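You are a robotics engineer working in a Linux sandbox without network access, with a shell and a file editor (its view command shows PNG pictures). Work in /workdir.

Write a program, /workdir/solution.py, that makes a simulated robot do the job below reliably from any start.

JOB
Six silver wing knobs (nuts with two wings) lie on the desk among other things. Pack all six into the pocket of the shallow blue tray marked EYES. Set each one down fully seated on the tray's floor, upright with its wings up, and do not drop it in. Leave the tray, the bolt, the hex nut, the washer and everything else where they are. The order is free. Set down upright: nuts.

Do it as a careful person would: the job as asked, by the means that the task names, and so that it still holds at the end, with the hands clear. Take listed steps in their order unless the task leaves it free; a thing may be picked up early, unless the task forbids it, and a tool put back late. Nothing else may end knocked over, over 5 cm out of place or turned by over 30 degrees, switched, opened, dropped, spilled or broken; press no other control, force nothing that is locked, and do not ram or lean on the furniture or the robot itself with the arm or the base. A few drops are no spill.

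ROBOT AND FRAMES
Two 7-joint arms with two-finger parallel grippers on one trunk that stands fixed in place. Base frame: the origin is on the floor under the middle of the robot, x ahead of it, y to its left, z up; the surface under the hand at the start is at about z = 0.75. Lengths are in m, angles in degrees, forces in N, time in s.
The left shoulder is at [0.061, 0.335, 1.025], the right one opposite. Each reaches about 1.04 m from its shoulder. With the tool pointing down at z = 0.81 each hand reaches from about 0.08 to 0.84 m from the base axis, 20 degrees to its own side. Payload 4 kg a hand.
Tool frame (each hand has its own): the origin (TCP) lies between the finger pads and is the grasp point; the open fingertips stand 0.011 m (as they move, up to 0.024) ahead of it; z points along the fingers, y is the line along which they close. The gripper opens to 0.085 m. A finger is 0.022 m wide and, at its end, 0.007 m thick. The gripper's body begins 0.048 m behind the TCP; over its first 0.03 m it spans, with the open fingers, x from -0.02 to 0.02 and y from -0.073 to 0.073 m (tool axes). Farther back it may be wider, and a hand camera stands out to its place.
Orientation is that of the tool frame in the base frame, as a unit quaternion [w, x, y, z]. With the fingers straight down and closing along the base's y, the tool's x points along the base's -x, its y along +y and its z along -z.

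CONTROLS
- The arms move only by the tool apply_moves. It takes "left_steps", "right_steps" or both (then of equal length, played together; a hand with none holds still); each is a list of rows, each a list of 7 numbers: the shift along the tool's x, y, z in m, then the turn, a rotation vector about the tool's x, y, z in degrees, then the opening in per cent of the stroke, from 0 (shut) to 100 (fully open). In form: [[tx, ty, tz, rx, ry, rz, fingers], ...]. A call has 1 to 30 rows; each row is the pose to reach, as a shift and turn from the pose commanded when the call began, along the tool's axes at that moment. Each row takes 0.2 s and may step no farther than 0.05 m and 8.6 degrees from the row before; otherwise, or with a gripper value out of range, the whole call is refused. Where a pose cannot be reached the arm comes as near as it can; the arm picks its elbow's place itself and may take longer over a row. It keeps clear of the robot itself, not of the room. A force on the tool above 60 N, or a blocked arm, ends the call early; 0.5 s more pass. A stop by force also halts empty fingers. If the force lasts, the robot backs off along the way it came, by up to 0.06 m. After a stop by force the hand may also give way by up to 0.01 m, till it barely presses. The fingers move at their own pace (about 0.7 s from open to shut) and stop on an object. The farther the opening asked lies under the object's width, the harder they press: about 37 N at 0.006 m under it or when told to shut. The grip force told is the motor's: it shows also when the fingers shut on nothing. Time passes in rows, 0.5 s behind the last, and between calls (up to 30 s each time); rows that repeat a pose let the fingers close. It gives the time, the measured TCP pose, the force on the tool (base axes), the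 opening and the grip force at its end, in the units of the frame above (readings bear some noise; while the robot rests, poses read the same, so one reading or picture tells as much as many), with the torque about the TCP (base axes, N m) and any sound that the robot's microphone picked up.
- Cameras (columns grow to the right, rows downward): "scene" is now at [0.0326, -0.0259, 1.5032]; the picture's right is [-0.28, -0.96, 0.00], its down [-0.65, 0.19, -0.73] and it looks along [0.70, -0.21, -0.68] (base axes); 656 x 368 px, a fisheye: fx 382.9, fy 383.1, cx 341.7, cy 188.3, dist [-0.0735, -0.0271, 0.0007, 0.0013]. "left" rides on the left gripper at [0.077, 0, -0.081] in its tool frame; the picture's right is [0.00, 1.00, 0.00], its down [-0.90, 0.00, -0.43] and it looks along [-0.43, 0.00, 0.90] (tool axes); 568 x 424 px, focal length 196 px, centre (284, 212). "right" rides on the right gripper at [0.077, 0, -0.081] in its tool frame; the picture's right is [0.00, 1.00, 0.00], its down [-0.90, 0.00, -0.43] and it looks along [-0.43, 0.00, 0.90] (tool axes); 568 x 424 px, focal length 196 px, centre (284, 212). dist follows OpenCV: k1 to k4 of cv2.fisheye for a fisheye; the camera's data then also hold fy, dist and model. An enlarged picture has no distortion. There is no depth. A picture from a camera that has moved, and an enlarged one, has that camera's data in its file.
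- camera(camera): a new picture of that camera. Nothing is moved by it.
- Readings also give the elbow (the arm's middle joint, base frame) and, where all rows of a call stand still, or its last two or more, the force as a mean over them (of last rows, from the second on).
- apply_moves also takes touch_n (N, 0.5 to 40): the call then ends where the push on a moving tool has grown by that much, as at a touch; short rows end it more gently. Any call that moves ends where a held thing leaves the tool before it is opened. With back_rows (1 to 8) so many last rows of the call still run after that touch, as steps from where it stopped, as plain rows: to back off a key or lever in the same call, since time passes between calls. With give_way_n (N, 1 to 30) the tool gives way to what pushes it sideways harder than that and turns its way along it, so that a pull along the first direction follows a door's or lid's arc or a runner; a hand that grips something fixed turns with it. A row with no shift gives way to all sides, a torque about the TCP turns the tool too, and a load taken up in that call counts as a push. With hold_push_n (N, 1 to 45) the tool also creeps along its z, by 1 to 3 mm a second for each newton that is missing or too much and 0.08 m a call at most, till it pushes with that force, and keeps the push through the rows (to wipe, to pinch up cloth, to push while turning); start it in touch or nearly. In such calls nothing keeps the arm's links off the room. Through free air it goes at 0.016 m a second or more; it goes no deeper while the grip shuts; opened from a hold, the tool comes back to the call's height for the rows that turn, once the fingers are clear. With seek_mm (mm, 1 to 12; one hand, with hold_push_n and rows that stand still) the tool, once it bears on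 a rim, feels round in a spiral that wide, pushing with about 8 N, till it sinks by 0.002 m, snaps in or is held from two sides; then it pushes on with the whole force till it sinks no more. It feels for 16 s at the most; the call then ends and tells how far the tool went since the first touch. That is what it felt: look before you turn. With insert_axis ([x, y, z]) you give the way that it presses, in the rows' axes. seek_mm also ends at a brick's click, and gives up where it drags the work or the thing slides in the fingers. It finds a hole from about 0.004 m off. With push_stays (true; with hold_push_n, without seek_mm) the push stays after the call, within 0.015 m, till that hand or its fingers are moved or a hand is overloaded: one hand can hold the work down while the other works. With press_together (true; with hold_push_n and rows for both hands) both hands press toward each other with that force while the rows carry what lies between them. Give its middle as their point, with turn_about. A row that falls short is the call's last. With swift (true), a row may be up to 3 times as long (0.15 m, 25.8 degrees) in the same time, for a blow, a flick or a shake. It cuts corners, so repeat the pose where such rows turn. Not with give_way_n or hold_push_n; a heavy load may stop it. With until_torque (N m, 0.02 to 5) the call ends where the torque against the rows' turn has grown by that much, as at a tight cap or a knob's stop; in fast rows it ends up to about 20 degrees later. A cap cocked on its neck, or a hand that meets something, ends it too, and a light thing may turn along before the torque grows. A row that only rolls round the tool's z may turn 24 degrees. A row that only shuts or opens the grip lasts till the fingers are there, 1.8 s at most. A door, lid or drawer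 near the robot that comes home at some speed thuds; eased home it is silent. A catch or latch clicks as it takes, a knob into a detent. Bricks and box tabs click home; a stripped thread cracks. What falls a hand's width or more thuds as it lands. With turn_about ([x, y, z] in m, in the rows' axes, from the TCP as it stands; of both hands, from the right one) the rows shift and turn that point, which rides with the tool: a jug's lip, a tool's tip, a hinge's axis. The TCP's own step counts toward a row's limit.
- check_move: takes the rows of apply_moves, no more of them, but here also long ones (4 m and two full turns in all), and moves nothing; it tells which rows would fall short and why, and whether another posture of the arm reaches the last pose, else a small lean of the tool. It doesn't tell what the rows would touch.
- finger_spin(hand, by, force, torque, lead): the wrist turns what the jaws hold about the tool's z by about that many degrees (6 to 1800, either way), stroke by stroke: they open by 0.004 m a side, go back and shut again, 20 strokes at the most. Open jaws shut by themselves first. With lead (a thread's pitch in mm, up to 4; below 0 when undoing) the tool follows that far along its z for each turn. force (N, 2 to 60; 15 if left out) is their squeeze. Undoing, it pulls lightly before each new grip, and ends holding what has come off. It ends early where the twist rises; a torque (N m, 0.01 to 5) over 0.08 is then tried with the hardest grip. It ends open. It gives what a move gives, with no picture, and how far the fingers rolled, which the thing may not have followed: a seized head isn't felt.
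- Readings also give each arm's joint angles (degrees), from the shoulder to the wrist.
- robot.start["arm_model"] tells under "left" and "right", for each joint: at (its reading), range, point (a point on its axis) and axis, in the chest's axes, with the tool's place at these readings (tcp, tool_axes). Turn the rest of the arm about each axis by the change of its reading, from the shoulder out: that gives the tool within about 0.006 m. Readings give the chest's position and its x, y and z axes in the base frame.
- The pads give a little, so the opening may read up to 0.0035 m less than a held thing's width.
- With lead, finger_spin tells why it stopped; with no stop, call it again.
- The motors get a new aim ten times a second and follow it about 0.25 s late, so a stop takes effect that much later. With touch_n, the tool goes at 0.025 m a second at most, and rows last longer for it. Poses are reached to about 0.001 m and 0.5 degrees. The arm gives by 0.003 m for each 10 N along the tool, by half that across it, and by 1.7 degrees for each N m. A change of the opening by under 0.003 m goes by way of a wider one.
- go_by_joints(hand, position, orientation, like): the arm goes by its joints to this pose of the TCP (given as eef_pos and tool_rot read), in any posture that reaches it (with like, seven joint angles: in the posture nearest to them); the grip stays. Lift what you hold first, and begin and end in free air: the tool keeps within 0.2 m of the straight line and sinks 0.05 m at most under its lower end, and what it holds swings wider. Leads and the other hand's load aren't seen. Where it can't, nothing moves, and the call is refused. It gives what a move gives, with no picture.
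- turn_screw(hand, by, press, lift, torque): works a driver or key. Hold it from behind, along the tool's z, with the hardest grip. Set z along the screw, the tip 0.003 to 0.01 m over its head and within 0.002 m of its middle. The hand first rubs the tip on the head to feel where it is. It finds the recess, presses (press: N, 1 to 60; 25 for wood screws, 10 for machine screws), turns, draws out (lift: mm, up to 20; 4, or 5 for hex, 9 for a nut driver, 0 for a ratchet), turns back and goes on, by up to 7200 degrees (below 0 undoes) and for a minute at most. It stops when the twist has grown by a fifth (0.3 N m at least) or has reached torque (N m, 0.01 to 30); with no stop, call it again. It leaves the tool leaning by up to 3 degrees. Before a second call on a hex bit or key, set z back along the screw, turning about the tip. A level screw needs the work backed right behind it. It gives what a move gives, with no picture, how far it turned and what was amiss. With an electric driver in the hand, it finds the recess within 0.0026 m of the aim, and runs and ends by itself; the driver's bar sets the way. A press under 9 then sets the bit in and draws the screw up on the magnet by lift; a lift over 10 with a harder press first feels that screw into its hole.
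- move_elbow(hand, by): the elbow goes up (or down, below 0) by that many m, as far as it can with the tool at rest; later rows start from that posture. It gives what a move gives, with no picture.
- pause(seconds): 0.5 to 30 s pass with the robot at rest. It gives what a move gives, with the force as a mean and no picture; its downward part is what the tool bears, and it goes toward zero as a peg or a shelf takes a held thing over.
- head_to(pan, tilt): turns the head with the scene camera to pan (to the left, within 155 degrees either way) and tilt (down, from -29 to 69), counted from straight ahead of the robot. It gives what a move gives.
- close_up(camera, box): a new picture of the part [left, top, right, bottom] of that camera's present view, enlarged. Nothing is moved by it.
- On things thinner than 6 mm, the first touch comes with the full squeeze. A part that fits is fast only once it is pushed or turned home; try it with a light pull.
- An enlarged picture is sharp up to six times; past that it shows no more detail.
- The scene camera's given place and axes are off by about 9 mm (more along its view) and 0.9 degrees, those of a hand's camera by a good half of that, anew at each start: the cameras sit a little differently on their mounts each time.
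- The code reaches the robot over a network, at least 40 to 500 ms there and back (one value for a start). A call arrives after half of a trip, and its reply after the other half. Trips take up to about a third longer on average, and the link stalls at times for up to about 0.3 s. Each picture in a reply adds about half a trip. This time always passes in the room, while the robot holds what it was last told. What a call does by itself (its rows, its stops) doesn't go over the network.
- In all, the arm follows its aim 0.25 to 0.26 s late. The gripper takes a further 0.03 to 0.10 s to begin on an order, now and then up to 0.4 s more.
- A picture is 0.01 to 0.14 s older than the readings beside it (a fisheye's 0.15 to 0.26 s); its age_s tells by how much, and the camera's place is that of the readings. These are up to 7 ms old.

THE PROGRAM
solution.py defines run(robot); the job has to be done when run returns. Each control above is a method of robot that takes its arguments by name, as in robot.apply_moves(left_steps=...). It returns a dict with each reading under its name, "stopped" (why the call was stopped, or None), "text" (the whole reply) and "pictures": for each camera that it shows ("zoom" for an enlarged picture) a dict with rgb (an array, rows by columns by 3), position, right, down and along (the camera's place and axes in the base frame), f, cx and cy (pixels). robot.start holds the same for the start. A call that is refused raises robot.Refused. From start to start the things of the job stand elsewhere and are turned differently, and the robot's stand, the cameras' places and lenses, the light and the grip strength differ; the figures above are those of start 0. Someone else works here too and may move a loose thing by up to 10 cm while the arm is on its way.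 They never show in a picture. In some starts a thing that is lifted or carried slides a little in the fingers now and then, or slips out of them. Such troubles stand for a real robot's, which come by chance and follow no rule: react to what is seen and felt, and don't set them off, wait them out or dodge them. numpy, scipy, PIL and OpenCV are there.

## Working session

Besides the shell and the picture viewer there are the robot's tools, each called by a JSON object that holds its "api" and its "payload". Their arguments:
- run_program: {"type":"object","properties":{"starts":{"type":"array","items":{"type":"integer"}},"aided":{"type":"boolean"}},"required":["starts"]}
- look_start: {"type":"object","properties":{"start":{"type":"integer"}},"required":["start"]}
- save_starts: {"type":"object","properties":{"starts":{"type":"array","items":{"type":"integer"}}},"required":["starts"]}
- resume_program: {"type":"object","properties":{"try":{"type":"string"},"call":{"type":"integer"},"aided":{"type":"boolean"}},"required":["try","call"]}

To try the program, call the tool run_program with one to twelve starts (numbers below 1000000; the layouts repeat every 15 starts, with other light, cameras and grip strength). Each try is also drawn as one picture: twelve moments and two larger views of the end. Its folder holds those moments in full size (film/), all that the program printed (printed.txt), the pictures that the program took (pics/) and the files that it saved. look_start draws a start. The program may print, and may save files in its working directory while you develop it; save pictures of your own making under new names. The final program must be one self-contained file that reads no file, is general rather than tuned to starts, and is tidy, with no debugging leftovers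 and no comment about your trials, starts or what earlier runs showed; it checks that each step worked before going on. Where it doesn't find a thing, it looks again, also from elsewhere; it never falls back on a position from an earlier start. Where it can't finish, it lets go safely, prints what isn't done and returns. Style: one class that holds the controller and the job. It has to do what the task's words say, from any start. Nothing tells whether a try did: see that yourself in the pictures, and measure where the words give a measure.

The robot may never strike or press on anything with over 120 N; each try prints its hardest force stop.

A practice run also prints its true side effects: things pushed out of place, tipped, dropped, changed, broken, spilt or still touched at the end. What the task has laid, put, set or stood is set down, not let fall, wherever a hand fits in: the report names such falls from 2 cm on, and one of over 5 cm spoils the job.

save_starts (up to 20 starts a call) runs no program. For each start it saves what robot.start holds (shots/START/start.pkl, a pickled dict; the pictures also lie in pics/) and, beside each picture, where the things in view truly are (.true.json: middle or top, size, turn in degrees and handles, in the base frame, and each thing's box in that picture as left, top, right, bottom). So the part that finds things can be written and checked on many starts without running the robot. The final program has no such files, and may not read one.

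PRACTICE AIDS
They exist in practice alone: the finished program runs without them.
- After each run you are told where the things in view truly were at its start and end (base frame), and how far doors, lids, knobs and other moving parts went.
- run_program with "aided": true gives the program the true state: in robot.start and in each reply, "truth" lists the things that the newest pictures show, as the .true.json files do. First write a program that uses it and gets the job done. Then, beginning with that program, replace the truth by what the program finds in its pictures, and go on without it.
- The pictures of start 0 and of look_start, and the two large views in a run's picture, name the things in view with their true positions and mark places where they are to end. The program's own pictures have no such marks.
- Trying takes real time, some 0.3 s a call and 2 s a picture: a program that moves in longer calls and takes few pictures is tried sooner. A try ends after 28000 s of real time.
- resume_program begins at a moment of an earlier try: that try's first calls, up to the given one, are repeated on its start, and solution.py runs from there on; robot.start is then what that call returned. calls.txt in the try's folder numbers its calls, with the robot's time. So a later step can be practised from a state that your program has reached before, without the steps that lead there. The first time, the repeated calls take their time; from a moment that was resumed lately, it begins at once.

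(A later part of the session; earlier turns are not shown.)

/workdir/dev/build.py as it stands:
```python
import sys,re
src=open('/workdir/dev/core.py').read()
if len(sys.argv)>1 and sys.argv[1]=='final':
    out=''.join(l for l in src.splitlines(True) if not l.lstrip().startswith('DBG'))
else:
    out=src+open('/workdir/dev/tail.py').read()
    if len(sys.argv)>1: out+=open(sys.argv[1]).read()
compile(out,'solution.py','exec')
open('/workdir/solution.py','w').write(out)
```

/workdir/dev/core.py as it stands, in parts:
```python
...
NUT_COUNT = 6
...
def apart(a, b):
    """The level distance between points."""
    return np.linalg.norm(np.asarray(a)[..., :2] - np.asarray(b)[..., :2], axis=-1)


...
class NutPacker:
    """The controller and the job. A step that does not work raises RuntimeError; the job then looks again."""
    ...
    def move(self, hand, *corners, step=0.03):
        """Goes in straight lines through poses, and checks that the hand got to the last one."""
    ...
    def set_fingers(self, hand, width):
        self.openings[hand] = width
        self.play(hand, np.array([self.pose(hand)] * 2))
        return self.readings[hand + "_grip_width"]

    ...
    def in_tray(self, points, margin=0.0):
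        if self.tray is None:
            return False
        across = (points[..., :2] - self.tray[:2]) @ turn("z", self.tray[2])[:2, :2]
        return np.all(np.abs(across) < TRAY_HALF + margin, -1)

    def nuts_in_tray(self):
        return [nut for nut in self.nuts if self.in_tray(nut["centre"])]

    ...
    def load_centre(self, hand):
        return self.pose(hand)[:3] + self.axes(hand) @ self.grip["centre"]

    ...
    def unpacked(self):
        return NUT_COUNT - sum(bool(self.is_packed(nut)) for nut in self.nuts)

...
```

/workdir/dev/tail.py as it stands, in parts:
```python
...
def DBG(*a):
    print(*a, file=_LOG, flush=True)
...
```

{"api": "run_program", "payload": {"starts": [0,3,6,8], "aided": true}}

```text
start 0: the program ran to its end; ended at 434 s after 255 calls; force stops 0; side effects: none; picture: runs/023_start0/film.png
truly, at the start (base frame, m): wing nut middle [0.624, 0.194, 0.76], turned 164.0 degrees; eye tray middle [0.619, -0.095, 0.766], turned -69.0 degrees; wing nut middle [0.663, 0.066, 0.76], turned 85.0 degrees; wing nut middle [0.405, -0.022, 0.76], turned -81.0 degrees; wing nut middle [0.511, -0.149, 0.76], turned -78.0 degrees; wing nut middle [0.45, -0.289, 0.76], turned 108.0 degrees; wing nut middle [0.42, -0.342, 0.76], turned 64.0 degrees; bolt middle [0.53, 0.1, 0.759], turned -90.0 degrees; nut middle [0.49, -0.025, 0.754], turned -90.0 degrees; brass screw eye middle [0.75, 0.09, 0.804], turned -90.0 degrees; brass screw eye middle [0.75, 0.15, 0.804], turned -90.0 degrees; washer middle [0.56, -0.26, 0.751], turned -90.0 degrees; brass screw eye middle [0.75, 0.21, 0.804], turned -90.0 degrees; test block middle [0.75, 0.15, 0.772], turned -90.0 degrees; eraser middle [0.73, -0.12, 0.756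], turned -90.0 degrees; pen pot middle [0.7, -0.25, 0.799], turned -90.0 degrees
truly, at the end (base frame, m): wing nut middle [0.586, -0.07, 0.764], turned -159.0 degrees; eye tray middle [0.619, -0.095, 0.766], turned -69.0 degrees; wing nut middle [0.629, -0.052, 0.764], turned 9.0 degrees; wing nut middle [0.612, -0.139, 0.764], turned -159.0 degrees; wing nut middle [0.655, -0.122, 0.764], turned -159.0 degrees; wing nut middle [0.597, -0.103, 0.764], turned -159.0 degrees; wing nut middle [0.64, -0.087, 0.764], turned 22.0 degrees; capture button middle [0.375, 0.63, 0.784], slid to -0.0 (shut 0.0, open 0.002); vision computer middle [0.752, -0.41, 0.934], turned -90.0 degrees; pen pot middle [0.7, -0.25, 0.799], turned -90.0 degrees
truly, parts that move: vision computer power button slides from 0 (shut) to 2 (open) mm: -0 at the start, -0 to -0 on the way, -0 at the end; capture button slides from 0 (shut) to 2 (open) mm: -0 at the start, -0 to -0 on the way, -0 at the end
Looking again, as the fingers did not close on the nut as they should
MEDDLE [ 0.611 -0.138  0.764] [ 0.616 -0.053  0.765]
Looking again, as a nut has left its place in the tray
All six wing nuts stand upright in the tray.

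start 3: the program ran to its end; ended at 470 s after 234 calls; force stops 0; side effects: none; picture: runs/023_start3/film.png
truly, at the start (base frame, m): wing nut middle [0.514, 0.166, 0.76], turned 28.0 degrees; eye tray middle [0.584, -0.04, 0.766], turned 99.0 degrees; wing nut middle [0.426, 0.219, 0.76], turned 146.0 degrees; wing nut middle [0.416, 0.018, 0.76], turned -88.0 degrees; wing nut middle [0.385, -0.064, 0.76], turned 125.0 degrees; wing nut middle [0.559, -0.199, 0.76], turned 7.0 degrees; wing nut middle [0.406, -0.303, 0.76], turned 100.0 degrees; vision computer power button middle [0.513, -0.448, 0.977], slid to -0.0 (shut 0.0, open 0.002); bolt middle [0.48, 0.1, 0.759], turned -90.0 degrees; brass screw eye middle [0.7, 0.21, 0.804], turned -90.0 degrees; brass screw eye middle [0.7, 0.15, 0.804], turned -90.0 degrees; washer middle [0.51, -0.26, 0.751], turned -90.0 degrees; vision computer middle [0.702, -0.41, 0.934], turned -90.0 degrees; brass screw eye middle [0.7, 0.09, 0.804], turned -90.0 degrees; test block middle [0.7, 0.15, 0.772], turned -90.0 degrees; pen pot middle [0.65, -0.25, 0.799], turned -90.0 degrees
truly, at the end (base frame, m): wing nut middle [0.568, -0.08, 0.764], turned 9.0 degrees; eye tray middle [0.584, -0.04, 0.766], turned 99.0 degrees; wing nut middle [0.6, 0.001, 0.764], turned -171.0 degrees; wing nut middle [0.557, -0.007, 0.764], turned -171.0 degrees; wing nut middle [0.612, -0.073, 0.764], turned 9.0 degrees; wing nut middle [0.562, -0.043, 0.764], turned -2.0 degrees; wing nut middle [0.605, -0.035, 0.764], turned 9.0 degrees; capture button middle [0.325, 0.63, 0.784], slid to -0.0 (shut 0.0, open 0.002); vision computer middle [0.702, -0.41, 0.934], turned -90.0 degrees; pen pot middle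 [0.65, -0.25, 0.799], turned -90.0 degrees
truly, parts that move: vision computer power button slides from 0 (shut) to 2 (open) mm: -0 at the start, -0 to -0 on the way, -0 at the end; capture button slides from 0 (shut) to 2 (open) mm: -0 at the start, -0 to -0 on the way, -0 at the end
Looking again, as the fingers did not close on the nut as they should
MEDDLE [ 0.557 -0.007  0.764] [ 0.573 -0.074  0.764]
All six wing nuts stand upright in the tray.

start 6: the program ran to its end; ended at 365 s after 223 calls; force stops 0; side effects: none; picture: runs/023_start6/film.png
truly, at the start (base frame, m): wing nut middle [0.571, 0.198, 0.76], turned 143.0 degrees; eye tray middle [0.59, -0.08, 0.766], turned -90.0 degrees; wing nut middle [0.438, -0.017, 0.76], turned -117.0 degrees; wing nut middle [0.483, -0.036, 0.76], turned -141.0 degrees; wing nut middle [0.414, -0.074, 0.76], turned 57.0 degrees; wing nut middle [0.547, -0.208, 0.76], turned 81.0 degrees; wing nut middle [0.427, -0.404, 0.76], turned -174.0 degrees; washer middle [0.56, -0.31, 0.751], turned -90.0 degrees; pen pot middle [0.7, -0.3, 0.799], turned -90.0 degrees; vision computer middle [0.752, -0.46, 0.934], turned -90.0 degrees; bolt middle [0.53, 0.05, 0.759], turned -90.0 degrees; eraser middle [0.73, -0.17, 0.756], turned -90.0 degrees; brass screw eye middle [0.75, 0.16, 0.804], turned -90.0 degrees; brass screw eye middle [0.75, 0.1, 0.804], turned -90.0 degrees; nut middle [0.49, -0.075, 0.754], turned -90.0 degrees; brass screw eye middle [0.75, 0.04, 0.804], turned -90.0 degrees
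truly, at the end (base frame, m): wing nut middle [0.611, -0.117, 0.764], turned 179.0 degrees; eye tray middle [0.59, -0.08, 0.766], turned -90.0 degrees; wing nut middle [0.568, -0.045, 0.764], turned 168.0 degrees; wing nut middle [0.567, -0.081, 0.764], turned -180.0 degrees; wing nut middle [0.609, -0.043, 0.764], turned 0.0 degrees; wing nut middle [0.567, -0.118, 0.764], turned 0.0 degrees; wing nut middle [0.61, -0.082, 0.764], turned 180.0 degrees; capture button middle [0.375, 0.58, 0.784], slid to -0.0 (shut 0.0, open 0.002); washer middle [0.56, -0.31, 0.751], turned -90.0 degrees; vision computer middle [0.752, -0.46, 0.934], turned -90.0 degrees; pen pot middle [0.7, -0.3, 0.799], turned -90.0 degrees
truly, parts that move: capture button slides from 0 (shut) to 2 (open) mm: -0 at the start, -0 to -0 on the way, -0 at the end; vision computer power button slides from 0 (shut) to 2 (open) mm: -0 at the start, -0 to -0 on the way, -0 at the end
MEDDLE [ 0.61  -0.117  0.764] [ 0.572 -0.048  0.764]
All six wing nuts stand upright in the tray.

start 8: the program ran to its end; ended at 501 s after 278 calls; force stops 0; side effects: none; picture: runs/023_start8/film.png
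truly, at the start (base frame, m): wing nut middle [0.649, 0.16, 0.76], turned 78.0 degrees; eye tray middle [0.581, -0.051, 0.766], turned 103.0 degrees; wing nut middle [0.397, 0.098, 0.76], turned 112.0 degrees; wing nut middle [0.55, 0.185, 0.76], turned 107.0 degrees; wing nut middle [0.476, 0.013, 0.76], turned -157.0 degrees; wing nut middle [0.567, -0.217, 0.76], turned 12.0 degrees; wing nut middle [0.609, -0.265, 0.76], turned 131.0 degrees; vision computer power button middle [0.563, -0.448, 0.977], slid to -0.0 (shut 0.0, open 0.002); washer middle [0.56, -0.26, 0.751], turned -90.0 degrees; pen pot middle [0.7, -0.25, 0.799], turned -90.0 degrees; bolt middle [0.53, 0.1, 0.759], turned -90.0 degrees; vision computer middle [0.752, -0.41, 0.934], turned -90.0 degrees; nut middle [0.49, -0.025, 0.754], turned -90.0 degrees; brass screw eye middle [0.75, 0.21, 0.804], turned -90.0 degrees; brass screw eye middle [0.75, 0.15, 0.804], turned -90.0 degrees; eraser middle [0.73, -0.12, 0.756], turned -90.0 degrees
truly, at the end (base frame, m): wing nut middle [0.547, -0.022, 0.764], turned 14.0 degrees; eye tray middle [0.581, -0.051, 0.766], turned 103.0 degrees; wing nut middle [0.61, -0.082, 0.764], turned 12.0 degrees; wing nut middle [0.594, -0.009, 0.764], turned -167.0 degrees; wing nut middle [0.568, -0.09, 0.764], turned -167.0 degrees; wing nut middle [0.604, -0.046, 0.764], turned 10.0 degrees; wing nut middle [0.555, -0.058, 0.764], turned 14.0 degrees; capture button middle [0.375, 0.63, 0.784], slid to -0.0 (shut 0.0, open 0.002); vision computer middle [0.752, -0.41, 0.934], turned -90.0 degrees; pen pot middle [0.7, -0.25, 0.799], turned -90.0 degrees
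truly, parts that move: vision computer power button slides from 0 (shut) to 2 (open) mm: -0 at the start, -0 to -0 on the way, -0 at the end; capture button slides from 0 (shut) to 2 (open) mm: -0 at the start, -0 to -0 on the way, -0 at the end
Looking again, as the fingers did not close on the nut as they should
MEDDLE [ 0.588 -0.011  0.764] [ 0.555 -0.028  0.765]
All six wing nuts stand upright in the tray.
```

```bash
cd /workdir/runs && for r in 023_start0 023_start3 023_start8; do echo == $r; n=$(grep -n "TROUBLE the fingers" $r/dbg.txt | head -1 | cut -d: -f1); sed -n "$((n-18)),$((n+14))p" $r/dbg.txt | grep -v -E "spots|  tray|fit " | cut -c1-200; done
```

```text
== 023_start0
#84 close_up {'camera': 'right', 'box': [228, 76, 336, 157]}
  plan [ 0.5105 -0.147   0.7596] 102 upright right hub [  0.51   -0.147   0.775 281.97    0.   ] skew 0 open 0.028 -> [  0.653  -0.123   0.779 201.056   0.   ] toll 0.0 pick 0.13 place 0.47
   travel right [  0.524  -0.124   0.89  195.174   0.098] [  0.51   -0.147   0.835 281.97    0.   ] straight clear [0.055] [0.092 0.055] 0
#85 apply_moves right t=153.3 rows=13 p=[0.5111, -0.1453, 0.8335] w=0.0277 F=[0.0, -0.8, 1.1] j=[  1  43 -34  94  29  52  55] e=[ 0.35 -0.33  1.34] 
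#86 camera {'camera': 'right'}
#87 close_up {'camera': 'right', 'box': [225, 166, 341, 253]}
  plan [ 0.5111 -0.1496  0.7596] 102 upright right hub [  0.511  -0.15    0.775 281.57    0.   ] skew 0 open 0.028 -> [  0.653  -0.123   0.779 201.056   0.   ] toll 0.0 pick 0.00 place 0.47
   travel right [  0.511  -0.145   0.834 281.768  -0.056] [  0.511  -0.15    0.815 281.57    0.   ] straight clear [0.045] [0.053 0.045] 0
#88 apply_moves right t=156.5 rows=2 p=[0.5106, -0.15, 0.8156] w=0.0277 F=[0.1, -0.3, 0.7] j=[  1  44 -33  95  30  50  55] e=[ 0.35 -0.33  1.33] 
        TRUTH ('wing nut', 0.473, -0.194, 0.76, -72, 0)
#89 apply_moves right t=157.7 rows=3 p=[0.5106, -0.1497, 0.803] w=0.0277 F=[0.2, 0.0, 0.0] j=[  2  45 -32  97  31  47  54] e=[ 0.36 -0.33  1.32] 
#90 apply_moves right t=159.1 rows=4 p=[0.5104, -0.15, 0.7842] w=0.0277 F=[0.2, 1.0, 0.3] j=[  3  47 -31  97  32  45  53] e=[ 0.37 -0.32  1.31] 
#91 apply_moves right t=160.7 rows=5 p=[0.5114, -0.149, 0.7767] w=0.0277 F=[0.3, -0.2, -0.5] j=[  2  48 -31  97  34  45  52] e=[ 0.37 -0.32  1.31] 
#92 apply_moves right t=161.7 rows=2 p=[0.5113, -0.149, 0.7768] w=0.0000 F=[0.5, 0.1, -0.8] j=[  3  48 -31  97  34  44  52] e=[ 0.37 -0.32  1.31] 
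TROUBLE the fingers did not close on the nut as they should
#93 apply_moves right t=162.6 rows=2 p=[0.5112, -0.1489, 0.7767] w=0.0208 F=[0.7, 0.1, 0.4] j=[  2  48 -31  97  34  45  52] e=[ 0.37 -0.32  1.31] 
#94 apply_moves right t=164.6 rows=7 p=[0.5124, -0.15, 0.8396] w=0.0208 F=[0.2, 0.0, -0.4] j=[  0  42 -35  94  30  52  55] e=[ 0.34 -0.33  1.33] 
   travel right [  0.512  -0.15    0.84  281.696  -0.211] [  0.485  -0.142   0.906 345.      0.   ] straight clear [0.025] [0.025 0.096] 0
#95 apply_moves right t=167.6 rows=10 p=[0.4837, -0.1418, 0.9082] w=0.0208 F=[-0.2, -0.3, -0.1] j=[ -9  41 -55  94  36  65 110] e=[ 0.33 -0.38  1.35] 
#96 camera {'camera': 'right'}
#97 close_up {'camera': 'right', 'box': [266, 211, 340, 266]}
#98 close_up {'camera': 'right', 'box': [200, 154, 284, 217]}
  plan [ 0.474  -0.1953  0.7596] 108 upright right hub [  0.474  -0.195   0.775 288.009   0.   ] skew 0 open 0.028 -> [  0.653  -0.123   0.779 201.056   0.   ] toll 0.0 pick 0.14 place 0.48
   travel right [  0.484  -0.142   0.908 344.826   0.242] [  0.474  -0.195   0.835 288.009   0.   ] straight clear [0.084] [0.124 0.084] 0
#99 apply_moves right t=173.1 rows=9 p=[0.4748, -0.1934, 0.8343] w=0.0280 F=[0.3, 0.3, -0.1] j=[ -6  39 -37 104  31  48  62] e=[ 0.32 -0.37  1.35] 
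== 023_start3
  plan [ 0.4068 -0.3033  0.7596] 101 upright right hub [  0.407  -0.303   0.775 100.8     0.   ] skew 0 open 0.028 -> [  0.605  -0.035   0.779 188.932   0.   ] toll 0.0 pick 0.19 place 0.48
   travel right [  0.472  -0.149   0.967 134.916  12.201] [  0.407  -0.303   0.835 100.8     0.   ] [[0.46, -0.18, 0.93, 128.64, 13.28], [0.43, -0.23, 0.88, 122.2, 10.72]] clear [0.02] [0.074 0.029] 1
#44 apply_moves right t=106.2 rows=10 p=[0.4074, -0.3032, 0.8353] w=0.0280 F=[-0.2, -0.2, 0.9] j=[ -5  25 -12 122   8  34 -92] e=[ 0.24 -0.35  1.41] 
#45 camera {'camera': 'right'}
#46 close_up {'camera': 'right', 'box': [227, 162, 343, 249]}
  plan [ 0.4053 -0.3019  0.7596] 100 upright right hub [ 0.405 -0.302  0.775 99.786  0.   ] skew 0 open 0.028 -> [  0.605  -0.035   0.779 188.932   0.   ] toll 0.0 pick 0.08 place 0.48
   travel right [  0.407  -0.303   0.835 100.873  -0.234] [ 0.405 -0.302  0.815 99.786  0.   ] straight clear [0.031] [0.031 0.034] 0
#47 apply_moves right t=110.5 rows=2 p=[0.4042, -0.3019, 0.815] w=0.0280 F=[-0.4, 0.7, 0.3] j=[ -4  28 -11 123  11  30 -96] e=[ 0.26 -0.35  1.4 ] 
        TRUTH ('wing nut', 0.375, -0.359, 0.76, 104, 0)
#48 apply_moves right t=111.9 rows=3 p=[0.4061, -0.3014, 0.8035] w=0.0280 F=[-0.6, 0.1, 0.2] j=[ -4  30 -11 124  11  28 -96] e=[ 0.27 -0.35  1.39] 
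        TRUTH ('wing nut', 0.372, -0.364, 0.76, 104, 0)
#49 apply_moves right t=113.6 rows=4 p=[0.4043, -0.3022, 0.7852] w=0.0280 F=[0.3, -1.0, 0.6] j=[ -3  32 -10 125  12  24 -96] e=[ 0.28 -0.35  1.38] 
#50 apply_moves right t=115.6 rows=5 p=[0.4062, -0.3022, 0.7752] w=0.0280 F=[-0.4, 0.7, -0.2] j=[ -2  34  -8 124  13  23 -97] e=[ 0.29 -0.34  1.37] 
#51 apply_moves right t=116.8 rows=2 p=[0.4062, -0.3023, 0.7756] w=0.0000 F=[-0.1, -0.5, -0.4] j=[ -1  34  -8 125  13  22 -98] e=[ 0.29 -0.34  1.38] 
TROUBLE the fingers did not close on the nut as they should
#52 apply_moves right t=118.3 rows=2 p=[0.4063, -0.3023, 0.7756] w=0.0209 F=[-0.8, -0.8, 0.6] j=[ -1  34  -8 125  13  22 -98] e=[ 0.29 -0.34  1.38] 
#53 apply_moves right t=120.5 rows=7 p=[0.406, -0.3024, 0.8407] w=0.0209 F=[0.1, -0.8, 0.3] j=[ -4  24 -11 122   9  34 -94] e=[ 0.23 -0.35  1.41] 
   travel right [ 0.406 -0.302  0.841 99.407  0.424] [  0.406  -0.274   0.906 270.      0.   ] [[0.39, -0.3, 0.86, 148.37, 5.14], [0.39, -0.28, 0.88, 189.68, 4.72]] clear [0.024] [0.029 0.045] 1
#54 apply_moves right t=124.9 rows=13 p=[0.3933, -0.2833, 0.8731] w=0.0209 F=[0.6, 0.4, 0.8] j=[-20  20 -36 125  22  36 -28] e=[ 0.19 -0.38  1.42] 
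#55 apply_moves right t=128.4 rows=13 p=[0.4062, -0.2746, 0.9064] w=0.0209 F=[-0.6, 0.2, 0.7] j=[-37  31 -65 114  34  56  46] e=[ 0.22 -0.46  1.39] 
#56 camera {'camera': 'right'}
#57 close_up {'camera': 'right', 'box': [325, 136, 414, 202]}
   travel right [  0.406  -0.275   0.906 270.164   0.406] [  0.397  -0.339   0.904 255.     24.   ] straight clear [0.032] [0.044 0.04 ] 0
#58 apply_moves right t=133.3 rows=5 p=[0.3958, -0.3382, 0.9046] w=0.0209 F=[0.3, 0.3, 0.2] j=[-74  41 -76 121  24  44  62] e=[ 0.13 -0.59  1.34] 
#59 camera {'camera': 'right'}
== 023_start8
#120 close_up {'camera': 'right', 'box': [227, 77, 337, 160]}
  plan [0.3938 0.0982 0.7596] 113 upright right hub [  0.394   0.098   0.775 292.642   0.   ] skew 0 open 0.028 -> [  0.61   -0.082   0.779 192.797   0.   ] toll 0.0 pick 0.13 place 0.52
   travel right [  0.492  -0.112   0.888 194.931   0.182] [  0.394   0.098   0.835 292.642   0.   ] straight clear [0.061] [0.103 0.11 ] 0
#121 apply_moves right t=223.6 rows=15 p=[0.3905, 0.1002, 0.8365] w=0.0280 F=[0.0, 0.7, -0.5] j=[ 32  50 -39  82  33  60  36] e=[ 0.33 -0.17  1.3 ] 
#122 camera {'camera': 'right'}
#123 close_up {'camera': 'right', 'box': [229, 172, 344, 259]}
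  plan [0.3971 0.097  0.7596] 112 upright right hub [  0.397   0.097   0.775 292.326   0.   ] skew 0 open 0.028 -> [  0.61   -0.082   0.779 192.797   0.   ] toll 0.0 pick 0.00 place 0.52
   travel right [  0.39    0.1     0.836 292.842  -0.127] [  0.397   0.097   0.815 292.326   0.   ] straight clear [0.1] [0.112 0.1  ] 0
#124 apply_moves right t=226.3 rows=2 p=[0.3979, 0.0967, 0.8161] w=0.0280 F=[-0.1, -0.8, -0.5] j=[ 31  52 -38  83  34  58  36] e=[ 0.34 -0.17  1.29] 
        TRUTH ('wing nut', 0.435, 0.058, 0.76, 89, 0)
#125 apply_moves right t=227.5 rows=3 p=[0.3991, 0.0969, 0.804] w=0.0280 F=[-0.2, 1.2, -0.2] j=[ 32  52 -37  83  35  56  35] e=[ 0.35 -0.16  1.29] 
#126 apply_moves right t=229.0 rows=4 p=[0.3959, 0.0973, 0.7836] w=0.0280 F=[0.0, 0.4, -1.3] j=[ 32  54 -36  84  36  54  34] e=[ 0.35 -0.16  1.27] 
#127 apply_moves right t=230.6 rows=5 p=[0.3972, 0.0969, 0.7768] w=0.0280 F=[-0.6, -0.8, -0.7] j=[ 32  55 -36  84  36  54  34] e=[ 0.35 -0.16  1.27] 
#128 apply_moves right t=231.6 rows=2 p=[0.3972, 0.0969, 0.7767] w=0.0000 F=[0.7, -0.2, -0.3] j=[ 32  55 -36  84  36  54  34] e=[ 0.35 -0.16  1.27] 
TROUBLE the fingers did not close on the nut as they should
#129 apply_moves right t=232.6 rows=2 p=[0.3971, 0.0969, 0.7768] w=0.0209 F=[0.1, -0.4, -0.1] j=[ 33  54 -35  84  37  53  33] e=[ 0.35 -0.15  1.27] 
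#130 apply_moves right t=234.6 rows=7 p=[0.3978, 0.0962, 0.8415] w=0.0209 F=[-0.1, -0.3, 0.2] j=[ 31  49 -38  81  33  61  37] e=[ 0.34 -0.17  1.3 ] 
   travel right [  0.398   0.096   0.842 292.334  -0.064] [  0.369   0.096   0.906 360.      0.   ] straight clear [0.02] [0.02 0.09] 0
#131 apply_moves right t=237.8 rows=11 p=[0.3692, 0.0961, 0.9041] w=0.0209 F=[-0.6, 0.4, 0.4] j=[ 25  49 -57  81  42  72  94] e=[ 0.35 -0.21  1.31] 
#132 camera {'camera': 'right'}
#133 close_up {'camera': 'right', 'box': [216, 205, 294, 263]}
  plan [0.4363 0.0571 0.7596] 93 upright right hub [  0.436   0.057   0.775 272.781   0.   ] skew 0 open 0.028 -> [  0.61   -0.082   0.779 192.797   0.   ] toll 0.0 pick 0.13 place 0.52
   travel right [  0.369   0.096   0.904 360.001  -0.229] [  0.436   0.057   0.835 272.781   0.   ] straight clear [0.078] [0.167 0.078] 0
#134 apply_moves right t=242.9 rows=13 p=[0.4366, 0.0575, 0.8359] w=0.0281 F=[-0.2, 0.5, -0.2] j=[ 27  48 -34  82  30  59  24] e=[ 0.34 -0.2   1.31] 
#135 camera {'camera': 'right'}
```

```bash
cd /workdir/runs && for r in 023_start3 023_start6 023_start8; do echo == $r; n=$(grep -n "MEDDLE" $r/dbg.txt | head -1 | cut -d: -f1); sed -n "$((n)),\$p" $r/dbg.txt | grep -E "plan|TROUBLE|set down|fit|MEDDLE" | cut -c1-190 | head -32; done
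```

```text
== 023_start3
MEDDLE
  plan [0.4165 0.019  0.7596] 92 upright right hub [  0.416   0.019   0.775 271.58    0.   ] skew 0 open 0.028 -> [  0.567  -0.08    0.779 188.876   0.   ] toll 0.0 pick 0.14 place 0.47
      fit [0.416 0.019] upright ('upright', [0.4154, 0.0179], 93, 0.69) None
  plan [0.4154 0.0179 0.7596] 93 upright right hub [  0.415   0.018   0.775 272.825   0.   ] skew 0 open 0.028 -> [  0.567  -0.08    0.779 188.876   0.   ] toll 0.0 pick 0.00 place 0.48
  plan [0.4154 0.0179 0.7596] 93 upright right hub [  0.415   0.018   0.775 272.825   0.   ] skew 0 open 0.028 -> [  0.567  -0.08    0.779 188.876   0.   ] toll 0.0 pick 0.00 place 0.48
      fit [ 0.57  -0.076] upright ('upright', [0.5721, -0.0743], 139, 0.72) None
  plan [0.4154 0.0179 0.7596] 93 upright right hub [  0.567  -0.08    0.779 188.876   0.   ] skew 0 open 0.028 -> [  0.556  -0.007   0.779 188.876   0.   ] toll 0.0 pick 0.00 place 0.45
  plan [0.4154 0.0179 0.7596] 93 upright right hub [  0.556  -0.007   0.779 188.876   0.   ] skew 0 open 0.028 -> [  0.556  -0.007   0.779 188.802   0.   ] toll 0.0 pick 0.00 place 0.15
  set down -0.0 True
      fit [ 0.557 -0.006] upright ('upright', [0.5557, -0.0069], 8, 0.85) None
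  plan [ 0.5724 -0.0741  0.7636] 139 upright right hub [  0.572  -0.074   0.779 156.275   0.   ] skew 17 open 0.028 -> [  0.562  -0.044   0.779 193.972   0.   ] toll 0.0 pick 0.56 place 0.51
  plan [ 0.5724 -0.0741  0.7636] 139 upright right hub [  0.572  -0.074   0.779 156.275   0.   ] skew 17 open 0.028 -> [  0.562  -0.044   0.779 193.972   0.   ] toll 0.0 pick 0.56 place 0.51
  plan [ 0.5724 -0.0741  0.7636] 139 upright right hub [  0.572  -0.074   0.779 156.275   0.   ] skew 17 open 0.028 -> [  0.562  -0.044   0.779 193.972   0.   ] toll 0.0 pick 0.56 place 0.51
  plan [ 0.5724 -0.0741  0.7636] 139 upright right hub [  0.572  -0.074   0.779 156.275   0.   ] skew 17 open 0.028 -> [  0.562  -0.044   0.779 193.972   0.   ] toll 0.0 pick 0.56 place 0.51
      fit [ 0.572 -0.074] upright ('upright', [0.5714, -0.074], 143, 0.76) None
  plan [ 0.5714 -0.074   0.7636] 143 upright right hub [  0.571  -0.074   0.779 159.649   0.   ] skew 17 open 0.028 -> [  0.562  -0.044   0.779 193.972   0.   ] toll 0.0 pick 0.45 place 0.51
  plan [ 0.5714 -0.074   0.7636] 143 upright right hub [  0.571  -0.074   0.779 159.649   0.   ] skew 17 open 0.028 -> [  0.562  -0.044   0.779 193.972   0.   ] toll 0.0 pick 0.00 place 0.51
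  plan [ 0.5714 -0.074   0.7636] 143 upright right hub [  0.562  -0.044   0.779 193.972   0.   ] skew 17 open 0.028 -> [  0.562  -0.043   0.779 193.894   0.   ] toll 0.0 pick 0.00 place 0.19
  set down -0.0001 True
      fit [ 0.561 -0.044] upright ('upright', [0.5615, -0.0429], -1, 0.81) None
  plan [0.5125 0.1646 0.7596] 5 upright right hub [  0.513   0.165   0.775 184.684   0.   ] skew 0 open 0.028 -> [  0.567  -0.08    0.779 188.894   0.   ] toll 0.0 pick 0.00 place 0.45
      fit [0.513 0.165] upright ('upright', [0.5131, 0.1661], 29, 0.69) None
  plan [0.5131 0.1661 0.7596] 29 upright right hub [  0.513   0.166   0.775 208.606   0.   ] skew 0 open 0.028 -> [  0.567  -0.08    0.779 188.894   0.   ] toll 0.0 pick 0.11 place 0.46
  plan [0.5131 0.1661 0.7596] 29 upright right hub [  0.513   0.166   0.775 208.606   0.   ] skew 0 open 0.028 -> [  0.567  -0.08    0.779 188.894   0.   ] toll 0.0 pick 0.00 place 0.46
  plan [0.5131 0.1661 0.7596] 29 upright right hub [  0.567  -0.08    0.779 188.894   0.   ] skew 0 open 0.028 -> [  0.567  -0.08    0.779 188.894   0.   ] toll 0.0 pick 0.00 place 0.15
  set down -0.0 True
      fit [ 0.568 -0.08 ] upright ('upright', [0.5672, -0.0793], 9, 0.84) None
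  plan [0.4262 0.2174 0.7596] 147 upright right hub [  0.425   0.218   0.777 147.196  10.   ] skew 0 open 0.028 -> [  0.598  -0.      0.781 188.894  10.   ] toll 0.0 pick 0.15 place 0.65
      fit [0.426 0.217] upright ('upright', [0.425, 0.2193], 147, 0.73) None
  plan [0.425  0.2193 0.7596] 147 upright right hub [  0.424   0.22    0.777 146.691  10.   ] skew 0 open 0.028 -> [  0.598  -0.      0.781 188.894  10.   ] toll 0.0 pick 0.03 place 0.66
  plan [0.425  0.2193 0.7596] 147 upright right hub [  0.424   0.22    0.777 146.691  10.   ] skew 0 open 0.028 -> [  0.598  -0.      0.781 188.894  10.   ] toll 0.0 pick 0.00 place 0.66
      fit [ 0.542 -0.008] upright ('upright', [0.5549, -0.0069], 10, 0.43) ('on its tips', [0.5532, 0.0014], 14, 0.29)
== 023_start6
MEDDLE
  plan [0.5697 0.1988 0.7596] 143 upright left hub [  0.57    0.199   0.775 143.308   0.   ] skew 0 open 0.028 -> [  0.566  -0.044   0.779 168.291   0.   ] toll 0.0 pick 0.27 place 0.67
      fit [0.57  0.199] upright ('upright', [0.5691, 0.1974], 143, 0.77) None
  plan [0.5691 0.1974 0.7596] 144 upright left hub [  0.569   0.197   0.775 143.523   0.   ] skew 0 open 0.028 -> [  0.566  -0.044   0.779 168.291   0.   ] toll 0.0 pick 0.00 place 0.67
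  plan [0.5691 0.1974 0.7596] 144 upright left hub [  0.569   0.197   0.775 143.523   0.   ] skew 0 open 0.028 -> [  0.566  -0.044   0.779 168.291   0.   ] toll 0.0 pick 0.00 place 0.67
      fit [ 0.568 -0.048] upright ('upright', [0.5704, -0.0488], 42, 0.86) None
  plan [0.5691 0.1974 0.7596] 144 upright left hub [  0.566  -0.044   0.779 168.291   0.   ] skew 0 open 0.028 -> [  0.61   -0.118   0.779 179.969   0.   ] toll 0.0 pick 0.00 place 0.78
  plan [0.5691 0.1974 0.7596] 144 upright left hub [  0.61   -0.118   0.779 179.969   0.   ] skew 0 open 0.028 -> [  0.61   -0.118   0.779 179.969   0.   ] toll 0.0 pick 0.00 place 0.47
  set down -0.0001 True
      fit [ 0.61  -0.118] upright ('upright', [0.609, -0.1187], 179, 0.83) None
  plan [ 0.5706 -0.0489  0.7636] 42 upright left hub [  0.571  -0.049   0.779 221.532   0.   ] skew 0 open 0.028 -> [  0.567  -0.045   0.779 167.917   0.   ] toll 0.0 pick 1.90 place 0.68
  plan [ 0.5706 -0.0489  0.7636] 42 upright left hub [  0.571  -0.049   0.779 221.532   0.   ] skew 0 open 0.021 -> [  0.567  -0.045   0.779 167.917   0.   ] toll 0.0 pick 0.93 place 0.68
  plan [ 0.5706 -0.0489  0.7636] 42 upright left hub [  0.571  -0.049   0.779 221.532   0.   ] skew 0 open 0.028 -> [  0.567  -0.045   0.779 167.917   0.   ] toll 0.0 pick 1.90 place 0.68
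  plan [ 0.5706 -0.0489  0.7636] 42 upright left hub [  0.571  -0.049   0.779 221.532   0.   ] skew 0 open 0.021 -> [  0.567  -0.045   0.779 167.917   0.   ] toll 0.0 pick 0.93 place 0.68
      fit [ 0.571 -0.049] upright ('upright', [0.5715, -0.0496], 42, 0.8) None
  plan [ 0.5715 -0.0496  0.7636] 42 upright left hub [  0.572  -0.05    0.779 221.982   0.   ] skew 0 open 0.028 -> [  0.567  -0.045   0.779 167.917   0.   ] toll 0.0 pick 1.01 place 0.68
  plan [ 0.5715 -0.0496  0.7636] 42 upright left hub [  0.572  -0.05    0.779 221.982   0.   ] skew 0 open 0.021 -> [  0.567  -0.045   0.779 167.917   0.   ] toll 0.0 pick 0.73 place 0.68
  plan [ 0.5715 -0.0496  0.7636] 42 upright left hub [  0.572  -0.05    0.779 221.982   0.   ] skew 0 open 0.021 -> [  0.567  -0.045   0.779 167.917   0.   ] toll 0.0 pick 0.00 place 0.68
  plan [ 0.5715 -0.0496  0.7636] 42 upright left hub [  0.567  -0.045   0.779 167.917   0.   ] skew 0 open 0.021 -> [  0.566  -0.044   0.779 168.091   0.   ] toll 0.0 pick 0.00 place 0.36
  set down 0.0003 True
      fit [ 0.566 -0.045] upright ('upright', [0.5667, -0.0465], 168, 0.84) None
      fit [ 0.609 -0.083] upright ('upright', [0.6084, -0.0831], 180, 0.84) None
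      fit [ 0.565 -0.119] upright ('upright', [0.5649, -0.1194], 180, 0.81) None
      fit [ 0.608 -0.044] upright ('upright', [0.6077, -0.0436], 180, 0.86) None
      fit [ 0.565 -0.082] upright ('upright', [0.5651, -0.0818], 180, 0.83) None
      fit [ 0.609 -0.119] upright ('upright', [0.6089, -0.1188], 0, 0.83) None
      fit [ 0.567 -0.047] upright ('upright', [0.5663, -0.0465], 168, 0.86) None
== 023_start8
MEDDLE
  plan [0.6413 0.1597 0.7596] 74 upright NONE
  plan [0.6413 0.1597 0.7596] 74 upright left hub [  0.638   0.155   0.778 236.781  31.   ] skew -17 open 0.028 -> [  0.553  -0.056   0.782 187.886  31.   ] toll 0.0 pick 0.90 place 1.12
      fit [0.641 0.16 ] upright ('upright', [0.6489, 0.1578], 79, 0.74) None
  plan [0.6489 0.1578 0.7596] 79 upright NONE
  plan [0.6489 0.1578 0.7596] 79 upright left tips [  0.645   0.159   0.78  -11.482 -17.   ] skew 90 open 0.05 -> [  0.416  -0.16    0.78    0.    -17.   ] toll 1.2 pick 0.73 place 0.45
      fit [0.649 0.158] upright ('upright', [0.6493, 0.1603], 79, 0.71) None
  plan [0.6493 0.1603 0.7596] 79 upright NONE
  plan [0.6493 0.1603 0.7596] 79 upright left tips [  0.645   0.161   0.78  -11.466 -17.   ] skew 90 open 0.05 -> [  0.416  -0.16    0.78    0.    -17.   ] toll 1.2 pick 0.56 place 0.45
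  plan [0.6493 0.1603 0.7596] 79 upright left tips [  0.645   0.161   0.78  -11.466 -17.   ] skew 90 open 0.05 -> [  0.416  -0.16    0.78    0.    -17.   ] toll 1.2 pick 0.00 place 0.45
      fit [ 0.472 -0.192] upright ('upright', [0.4721, -0.1984], 162, 0.25) ('on its hub', [0.4884, -0.1927], 144, 0.2)
      fit [ 0.474 -0.132] upright ('upright', [0.4719, -0.1261], 11, 0.27) ('on its tips', [0.4675, -0.1221], 172, 0.2)
  plan [0.6493 0.1603 0.7596] 79 upright left tips [  0.416  -0.16    0.78    0.    -17.   ] skew 90 open 0.05 -> [  0.416  -0.16    0.78    0.    -17.   ] toll 1.2 pick 0.00 place 0.15
  set down 0.0003 True
      fit [ 0.419 -0.16 ] upright ('upright', [0.4189, -0.1594], 89, 0.75) None
  plan [0.5453 0.1855 0.7596] 108 upright left hub [  0.545   0.185   0.775 107.762   0.   ] skew 0 open 0.028 -> [  0.559  -0.055   0.779 192.886   0.   ] toll 0.0 pick 0.13 place 0.57
      fit [0.545 0.185] upright ('upright', [0.5477, 0.1846], 108, 0.72) None
  plan [0.5477 0.1846 0.7596] 108 upright left hub [  0.548   0.185   0.775 107.675   0.   ] skew 0 open 0.028 -> [  0.559  -0.055   0.779 192.886   0.   ] toll 0.0 pick 0.00 place 0.57
  plan [0.5477 0.1846 0.7596] 108 upright left hub [  0.548   0.185   0.775 107.675   0.   ] skew 0 open 0.028 -> [  0.559  -0.055   0.779 192.886   0.   ] toll 0.0 pick 0.00 place 0.57
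      fit [ 0.55 -0.03] upright ('upright', [0.5524, -0.0299], 99, 0.85) None
  plan [0.5477 0.1846 0.7596] 108 upright left hub [  0.559  -0.055   0.779 192.886   0.   ] skew 0 open 0.028 -> [  0.593  -0.01    0.779 192.886   0.   ] toll 0.0 pick 0.00 place 0.45
      fit [ 0.624 -0.046] upright ('upright', [0.6137, -0.0478], 139, 0.27) ('on its hub', [0.6167, -0.0411], 230, 0.25)
  plan [0.5477 0.1846 0.7596] 108 upright left hub [  0.593  -0.01    0.779 192.886   0.   ] skew 0 open 0.028 -> [  0.593  -0.01    0.779 192.886   0.   ] toll 0.0 pick 0.00 place 0.15
  set down -0.0 True
      fit [ 0.593 -0.012] upright ('upright', [0.5931, -0.0113], 14, 0.8) None
  plan [ 0.5529 -0.033   0.7636] 100 upright NONE
  plan [ 0.5529 -0.033   0.7636] 100 upright left tips [  0.553  -0.033   0.785 189.886   0.   ] skew 90 open 0.043 -> [  0.42    0.2     0.781 180.      0.   ] toll 1.2 pick 1.11 place 0.53
  plan [ 0.5529 -0.033   0.7636] 100 upright NONE
  plan [ 0.5529 -0.033   0.7636] 100 upright left tips [  0.553  -0.033   0.785 189.886   0.   ] skew 90 open 0.043 -> [  0.42    0.2     0.781 180.      0.   ] toll 1.2 pick 1.11 place 0.53
      fit [ 0.553 -0.033] upright ('upright', [0.5529, -0.0306], 99, 0.83) None
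  plan [ 0.5529 -0.0306  0.7636] 99 upright NONE
  plan [ 0.5529 -0.0306  0.7636] 99 upright left fore wing [ 0.55  -0.013  0.786 99.419  0.   ] skew 0 open 0.008 -> [ 0.577 -0.054  0.786 13.923  0.   ] toll 0.0 pick 1.31 place 1.64
```

```bash
cd /workdir/dev && cat > fall.py <<'E'

# ---- dev only: let a nut fall into the tray on purpose, to practise the recovery
_hover = NutPacker.hover_over_place
def _falling(self, hand, nut):
    pose = _hover(self, hand, nut)
    if not hasattr(self, "rng"):
        self.rng = np.random.default_rng(int(1e6 * abs(self.robot.start["pictures"]["scene"]["position"][1]) + self.robot.start["pictures"]["scene"]["rgb"].sum()) % 99991)
        self.when = self.rng.integers(3, 6)
    if NUT_COUNT - self.unpacked() == self.when and self.in_tray(pose):
        self.when = -1
        packed = self.nuts_in_tray(); other = min(packed, key=lambda o: apart(o["centre"], self.tray))
        to = self.pose(hand); to[:2] += other["centre"][:2] + 0.35 * (self.tray[:2] - other["centre"][:2]) + self.rng.normal(size=2) * 0.004 - self.load_centre(hand)[:2]; to[3] += 30
        self.move(hand, to)
        self.set_fingers(hand, self.grip["width"] + 0.006); self.set_fingers(hand, 0); print("FALL"); DBG("FALL")
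        raise RuntimeError("the nut left the fingers")
    return pose
NutPacker.hover_over_place = _falling
E
python build.py fall.py
```

```text
(no output)
```

{"api": "run_program", "payload": {"starts": [1,5,7,10], "aided": true}}

```text
start 1: the program ran to its end; ended at 2769 s after 1794 calls; force stops 0; side effects: spare wing nut tipped; picture: runs/024_start1/film.png
truly, at the start (base frame, m): wing nut middle [0.37, 0.141, 0.76], turned 119.0 degrees; eye tray middle [0.559, -0.104, 0.766], turned 136.0 degrees; wing nut middle [0.6, 0.119, 0.76], turned 9.0 degrees; wing nut middle [0.408, 0.037, 0.76], turned 12.0 degrees; wing nut middle [0.481, -0.341, 0.76], turned -4.0 degrees; wing nut middle [0.379, -0.076, 0.76], turned -59.0 degrees; wing nut middle [0.403, -0.342, 0.76], turned -108.0 degrees; vision computer power button middle [0.513, -0.498, 0.977], slid to -0.0 (shut 0.0, open 0.002); brass screw eye middle [0.7, 0.16, 0.804], turned -90.0 degrees; bolt middle [0.48, 0.05, 0.759], turned -90.0 degrees; brass screw eye middle [0.7, 0.1, 0.804], turned -90.0 degrees; brass screw eye middle [0.7, 0.04, 0.804], turned -90.0 degrees; test block middle [0.7, 0.1, 0.772], turned -90.0 degrees; washer middle [0.51, -0.31, 0.751], turned -90.0 degrees; vision computer middle [0.702, -0.46, 0.934], turned -90.0 degrees; nut middle [0.44, -0.075, 0.754], turned -90.0 degrees
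truly, at the end (base frame, m): wing nut middle [0.589, -0.115, 0.767], turned 63.0 degrees; eye tray middle [0.56, -0.107, 0.766], turned 140.0 degrees; wing nut middle [0.571, -0.15, 0.764], turned -118.0 degrees; wing nut middle [0.599, -0.103, 0.761], turned 49.0 degrees; wing nut middle [0.574, -0.091, 0.764], turned -128.0 degrees; wing nut middle [0.608, -0.111, 0.764], turned -133.0 degrees; wing nut middle [0.544, -0.123, 0.764], turned -131.0 degrees; capture button middle [0.325, 0.58, 0.784], slid to -0.0 (shut 0.0, open 0.002); washer middle [0.51, -0.31, 0.751], turned -90.0 degrees; vision computer middle [0.702, -0.46, 0.934], turned -90.0 degrees; pen pot middle [0.65, -0.3, 0.799], turned -90.0 degrees; peg stand middle [0.544, 0.846, 0.792], turned -76.0 degrees
truly, parts that move: vision computer power button slides from 0 (shut) to 2 (open) mm: -0 at the start, -0 to -0 on the way, -0 at the end; capture button slides from 0 (shut) to 2 (open) mm: -0 at the start, -0 to -0 on the way, -0 at the end
FALL
Looking again, as the nut left the fingers
Looking again, as a nut is no longer where it was seen
Looking again, as the nut did not come down on the floor
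Looking again, as a nut is no longer where it was seen
Looking again, as a nut is no longer where it was seen
Looking again, as no grip and place suit a nut
Looking again, as a nut is no longer where it was seen
Looking again, as the right hand did not get where it was sent: stopped in row 3 (right hand): the held thing left the tool; the commanded pose is now the measured one
Looking again, as no grip and place suit a nut
Looking again, as no grip and place suit a nut
Looking again, as no grip and place suit a nut
Looking again, as a nut is no longer where it was seen
Looking again, as no grip and place suit a nut
Looking again, as a nut is no longer where it was seen
Not done: 1 of the six wing nuts do not stand upright in the tray.

start 5: the program ran to its end; ended at 803 s after 443 calls; force stops 0; side effects: spare wing nut tipped; picture: runs/024_start5/film.png
truly, at the start (base frame, m): wing nut middle [0.591, 0.084, 0.76], turned 5.0 degrees; eye tray middle [0.545, -0.175, 0.766], turned -172.0 degrees; wing nut middle [0.478, 0.021, 0.76], turned -177.0 degrees; wing nut middle [0.414, -0.01, 0.76], turned 62.0 degrees; wing nut middle [0.607, 0.003, 0.76], turned -29.0 degrees; wing nut middle [0.621, -0.339, 0.76], turned -53.0 degrees; wing nut middle [0.51, -0.291, 0.76], turned 21.0 degrees; vision computer power button middle [0.563, -0.498, 0.977], slid to -0.0 (shut 0.0, open 0.002); vision computer middle [0.752, -0.46, 0.934], turned -90.0 degrees; capture button middle [0.375, 0.58, 0.784], slid to -0.0 (shut 0.0, open 0.002); washer middle [0.56, -0.31, 0.751], turned -90.0 degrees; pen pot middle [0.7, -0.3, 0.799], turned -90.0 degrees; eraser middle [0.73, -0.17, 0.756], turned -90.0 degrees; peg stand middle [0.594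, 0.846, 0.792], turned -76.0 degrees; nut middle [0.49, -0.075, 0.754], turned -90.0 degrees; nut tub middle [0.682, 0.847, 0.792], turned -90.0 degrees
truly, at the end (base frame, m): wing nut middle [0.586, -0.193, 0.764], turned -82.0 degrees; eye tray middle [0.545, -0.175, 0.766], turned -172.0 degrees; wing nut middle [0.561, -0.154, 0.761], turned 50.0 degrees; wing nut middle [0.579, -0.147, 0.764], turned 98.0 degrees; wing nut middle [0.506, -0.16, 0.764], turned -82.0 degrees; capture button middle [0.375, 0.58, 0.784], slid to -0.0 (shut 0.0, open 0.002); washer middle [0.56, -0.31, 0.751], turned -90.0 degrees; vision computer middle [0.752, -0.46, 0.934], turned -90.0 degrees; pen pot middle [0.7, -0.3, 0.799], turned -90.0 degrees
truly, parts that move: vision computer power button slides from 0 (shut) to 2 (open) mm: -0 at the start, -0 to -0 on the way, -0 at the end; capture button slides from 0 (shut) to 2 (open) mm: -0 at the start, -0 to -0 on the way, -0 at the end
Looking again, as no grip and place suit a nut
FALL
Looking again, as the nut left the fingers
Looking again, as a nut is no longer where it was seen
Not done: 1 of the six wing nuts do not stand upright in the tray.

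start 7: the program ran to its end; ended at 664 s after 322 calls; force stops 0; side effects: none; picture: runs/024_start7/film.png
truly, at the start (base frame, m): wing nut middle [0.519, 0.221, 0.76], turned -165.0 degrees; eye tray middle [0.602, 0.045, 0.766], turned 1.0 degrees; wing nut middle [0.616, 0.158, 0.76], turned -65.0 degrees; wing nut middle [0.455, -0.091, 0.76], turned -92.0 degrees; wing nut middle [0.483, 0.064, 0.76], turned 33.0 degrees; wing nut middle [0.404, -0.162, 0.76], turned 88.0 degrees; wing nut middle [0.604, -0.129, 0.76], turned 2.0 degrees; vision computer power button middle [0.563, -0.398, 0.977], slid to -0.0 (shut 0.0, open 0.002); washer middle [0.56, -0.21, 0.751], turned -90.0 degrees; bolt middle [0.53, 0.15, 0.759], turned -90.0 degrees; pen pot middle [0.7, -0.2, 0.799], turned -90.0 degrees; brass screw eye middle [0.75, 0.26, 0.804], turned -90.0 degrees; brass screw eye middle [0.75, 0.2, 0.804], turned -90.0 degrees; vision computer middle [0.752, -0.36, 0.934], turned -90.0 degrees; brass screw eye middle [0.75, 0.14, 0.804], turned -90.0 degrees; nut middle [0.49, 0.025, 0.754], turned -90.0 degrees
truly, at the end (base frame, m): wing nut middle [0.603, 0.068, 0.764], turned -88.0 degrees; eye tray middle [0.602, 0.045, 0.766], turned 1.0 degrees; wing nut middle [0.565, 0.067, 0.764], turned -88.0 degrees; wing nut middle [0.638, 0.068, 0.764], turned -89.0 degrees; wing nut middle [0.64, 0.024, 0.764], turned 91.0 degrees; wing nut middle [0.604, 0.021, 0.764], turned 92.0 degrees; wing nut middle [0.568, 0.019, 0.764], turned 92.0 degrees; capture button middle [0.375, 0.68, 0.784], slid to -0.0 (shut 0.0, open 0.002); vision computer middle [0.752, -0.36, 0.934], turned -90.0 degrees; bolt middle [0.53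, 0.15, 0.759], turned -90.0 degrees
truly, parts that move: vision computer power button slides from 0 (shut) to 2 (open) mm: -0 at the start, -0 to -0 on the way, -0 at the end; capture button slides from 0 (shut) to 2 (open) mm: -0 at the start, -0 to -0 on the way, -0 at the end
Looking again, as a nut is no longer where it was seen
FALL
Looking again, as the nut left the fingers
All six wing nuts stand upright in the tray.

start 10: the program ran to its end; ended at 1114 s after 629 calls; force stops 0; side effects: spare wing nut tipped; picture: runs/024_start10/film.png
truly, at the start (base frame, m): wing nut middle [0.81, 0.161, 0.76], turned 149.0 degrees; eye tray middle [0.777, 0.012, 0.766], turned 115.0 degrees; wing nut middle [0.626, 0.19, 0.76], turned -31.0 degrees; wing nut middle [0.679, 0.232, 0.76], turned 113.0 degrees; wing nut middle [0.651, -0.04, 0.76], turned 72.0 degrees; wing nut middle [0.642, -0.111, 0.76], turned 108.0 degrees; wing nut middle [0.681, -0.307, 0.76], turned 12.0 degrees; washer middle [0.71, -0.21, 0.751], turned -90.0 degrees; bolt middle [0.68, 0.15, 0.759], turned -90.0 degrees; nut middle [0.64, 0.025, 0.754], turned -90.0 degrees; pen pot middle [0.85, -0.2, 0.799], turned -90.0 degrees; vision computer middle [0.902, -0.36, 0.934], turned -90.0 degrees
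truly, at the end (base frame, m): eye tray middle [0.777, 0.012, 0.766], turned 115.0 degrees; wing nut middle [0.792, 0.008, 0.762], turned -93.0 degrees
truly, parts that move: capture button slides from 0 (shut) to 2 (open) mm: -0 at the start, -0 to -0 on the way, -0 at the end; vision computer power button slides from 0 (shut) to 2 (open) mm: -0 at the start, -0 to -0 on the way, -0 at the end
FALL
Looking again, as the nut left the fingers
Looking again, as a nut is no longer where it was seen
Skipping a view, as no hand gets a view of that place
Not done: 1 of the six wing nuts do not stand upright in the tray.
```

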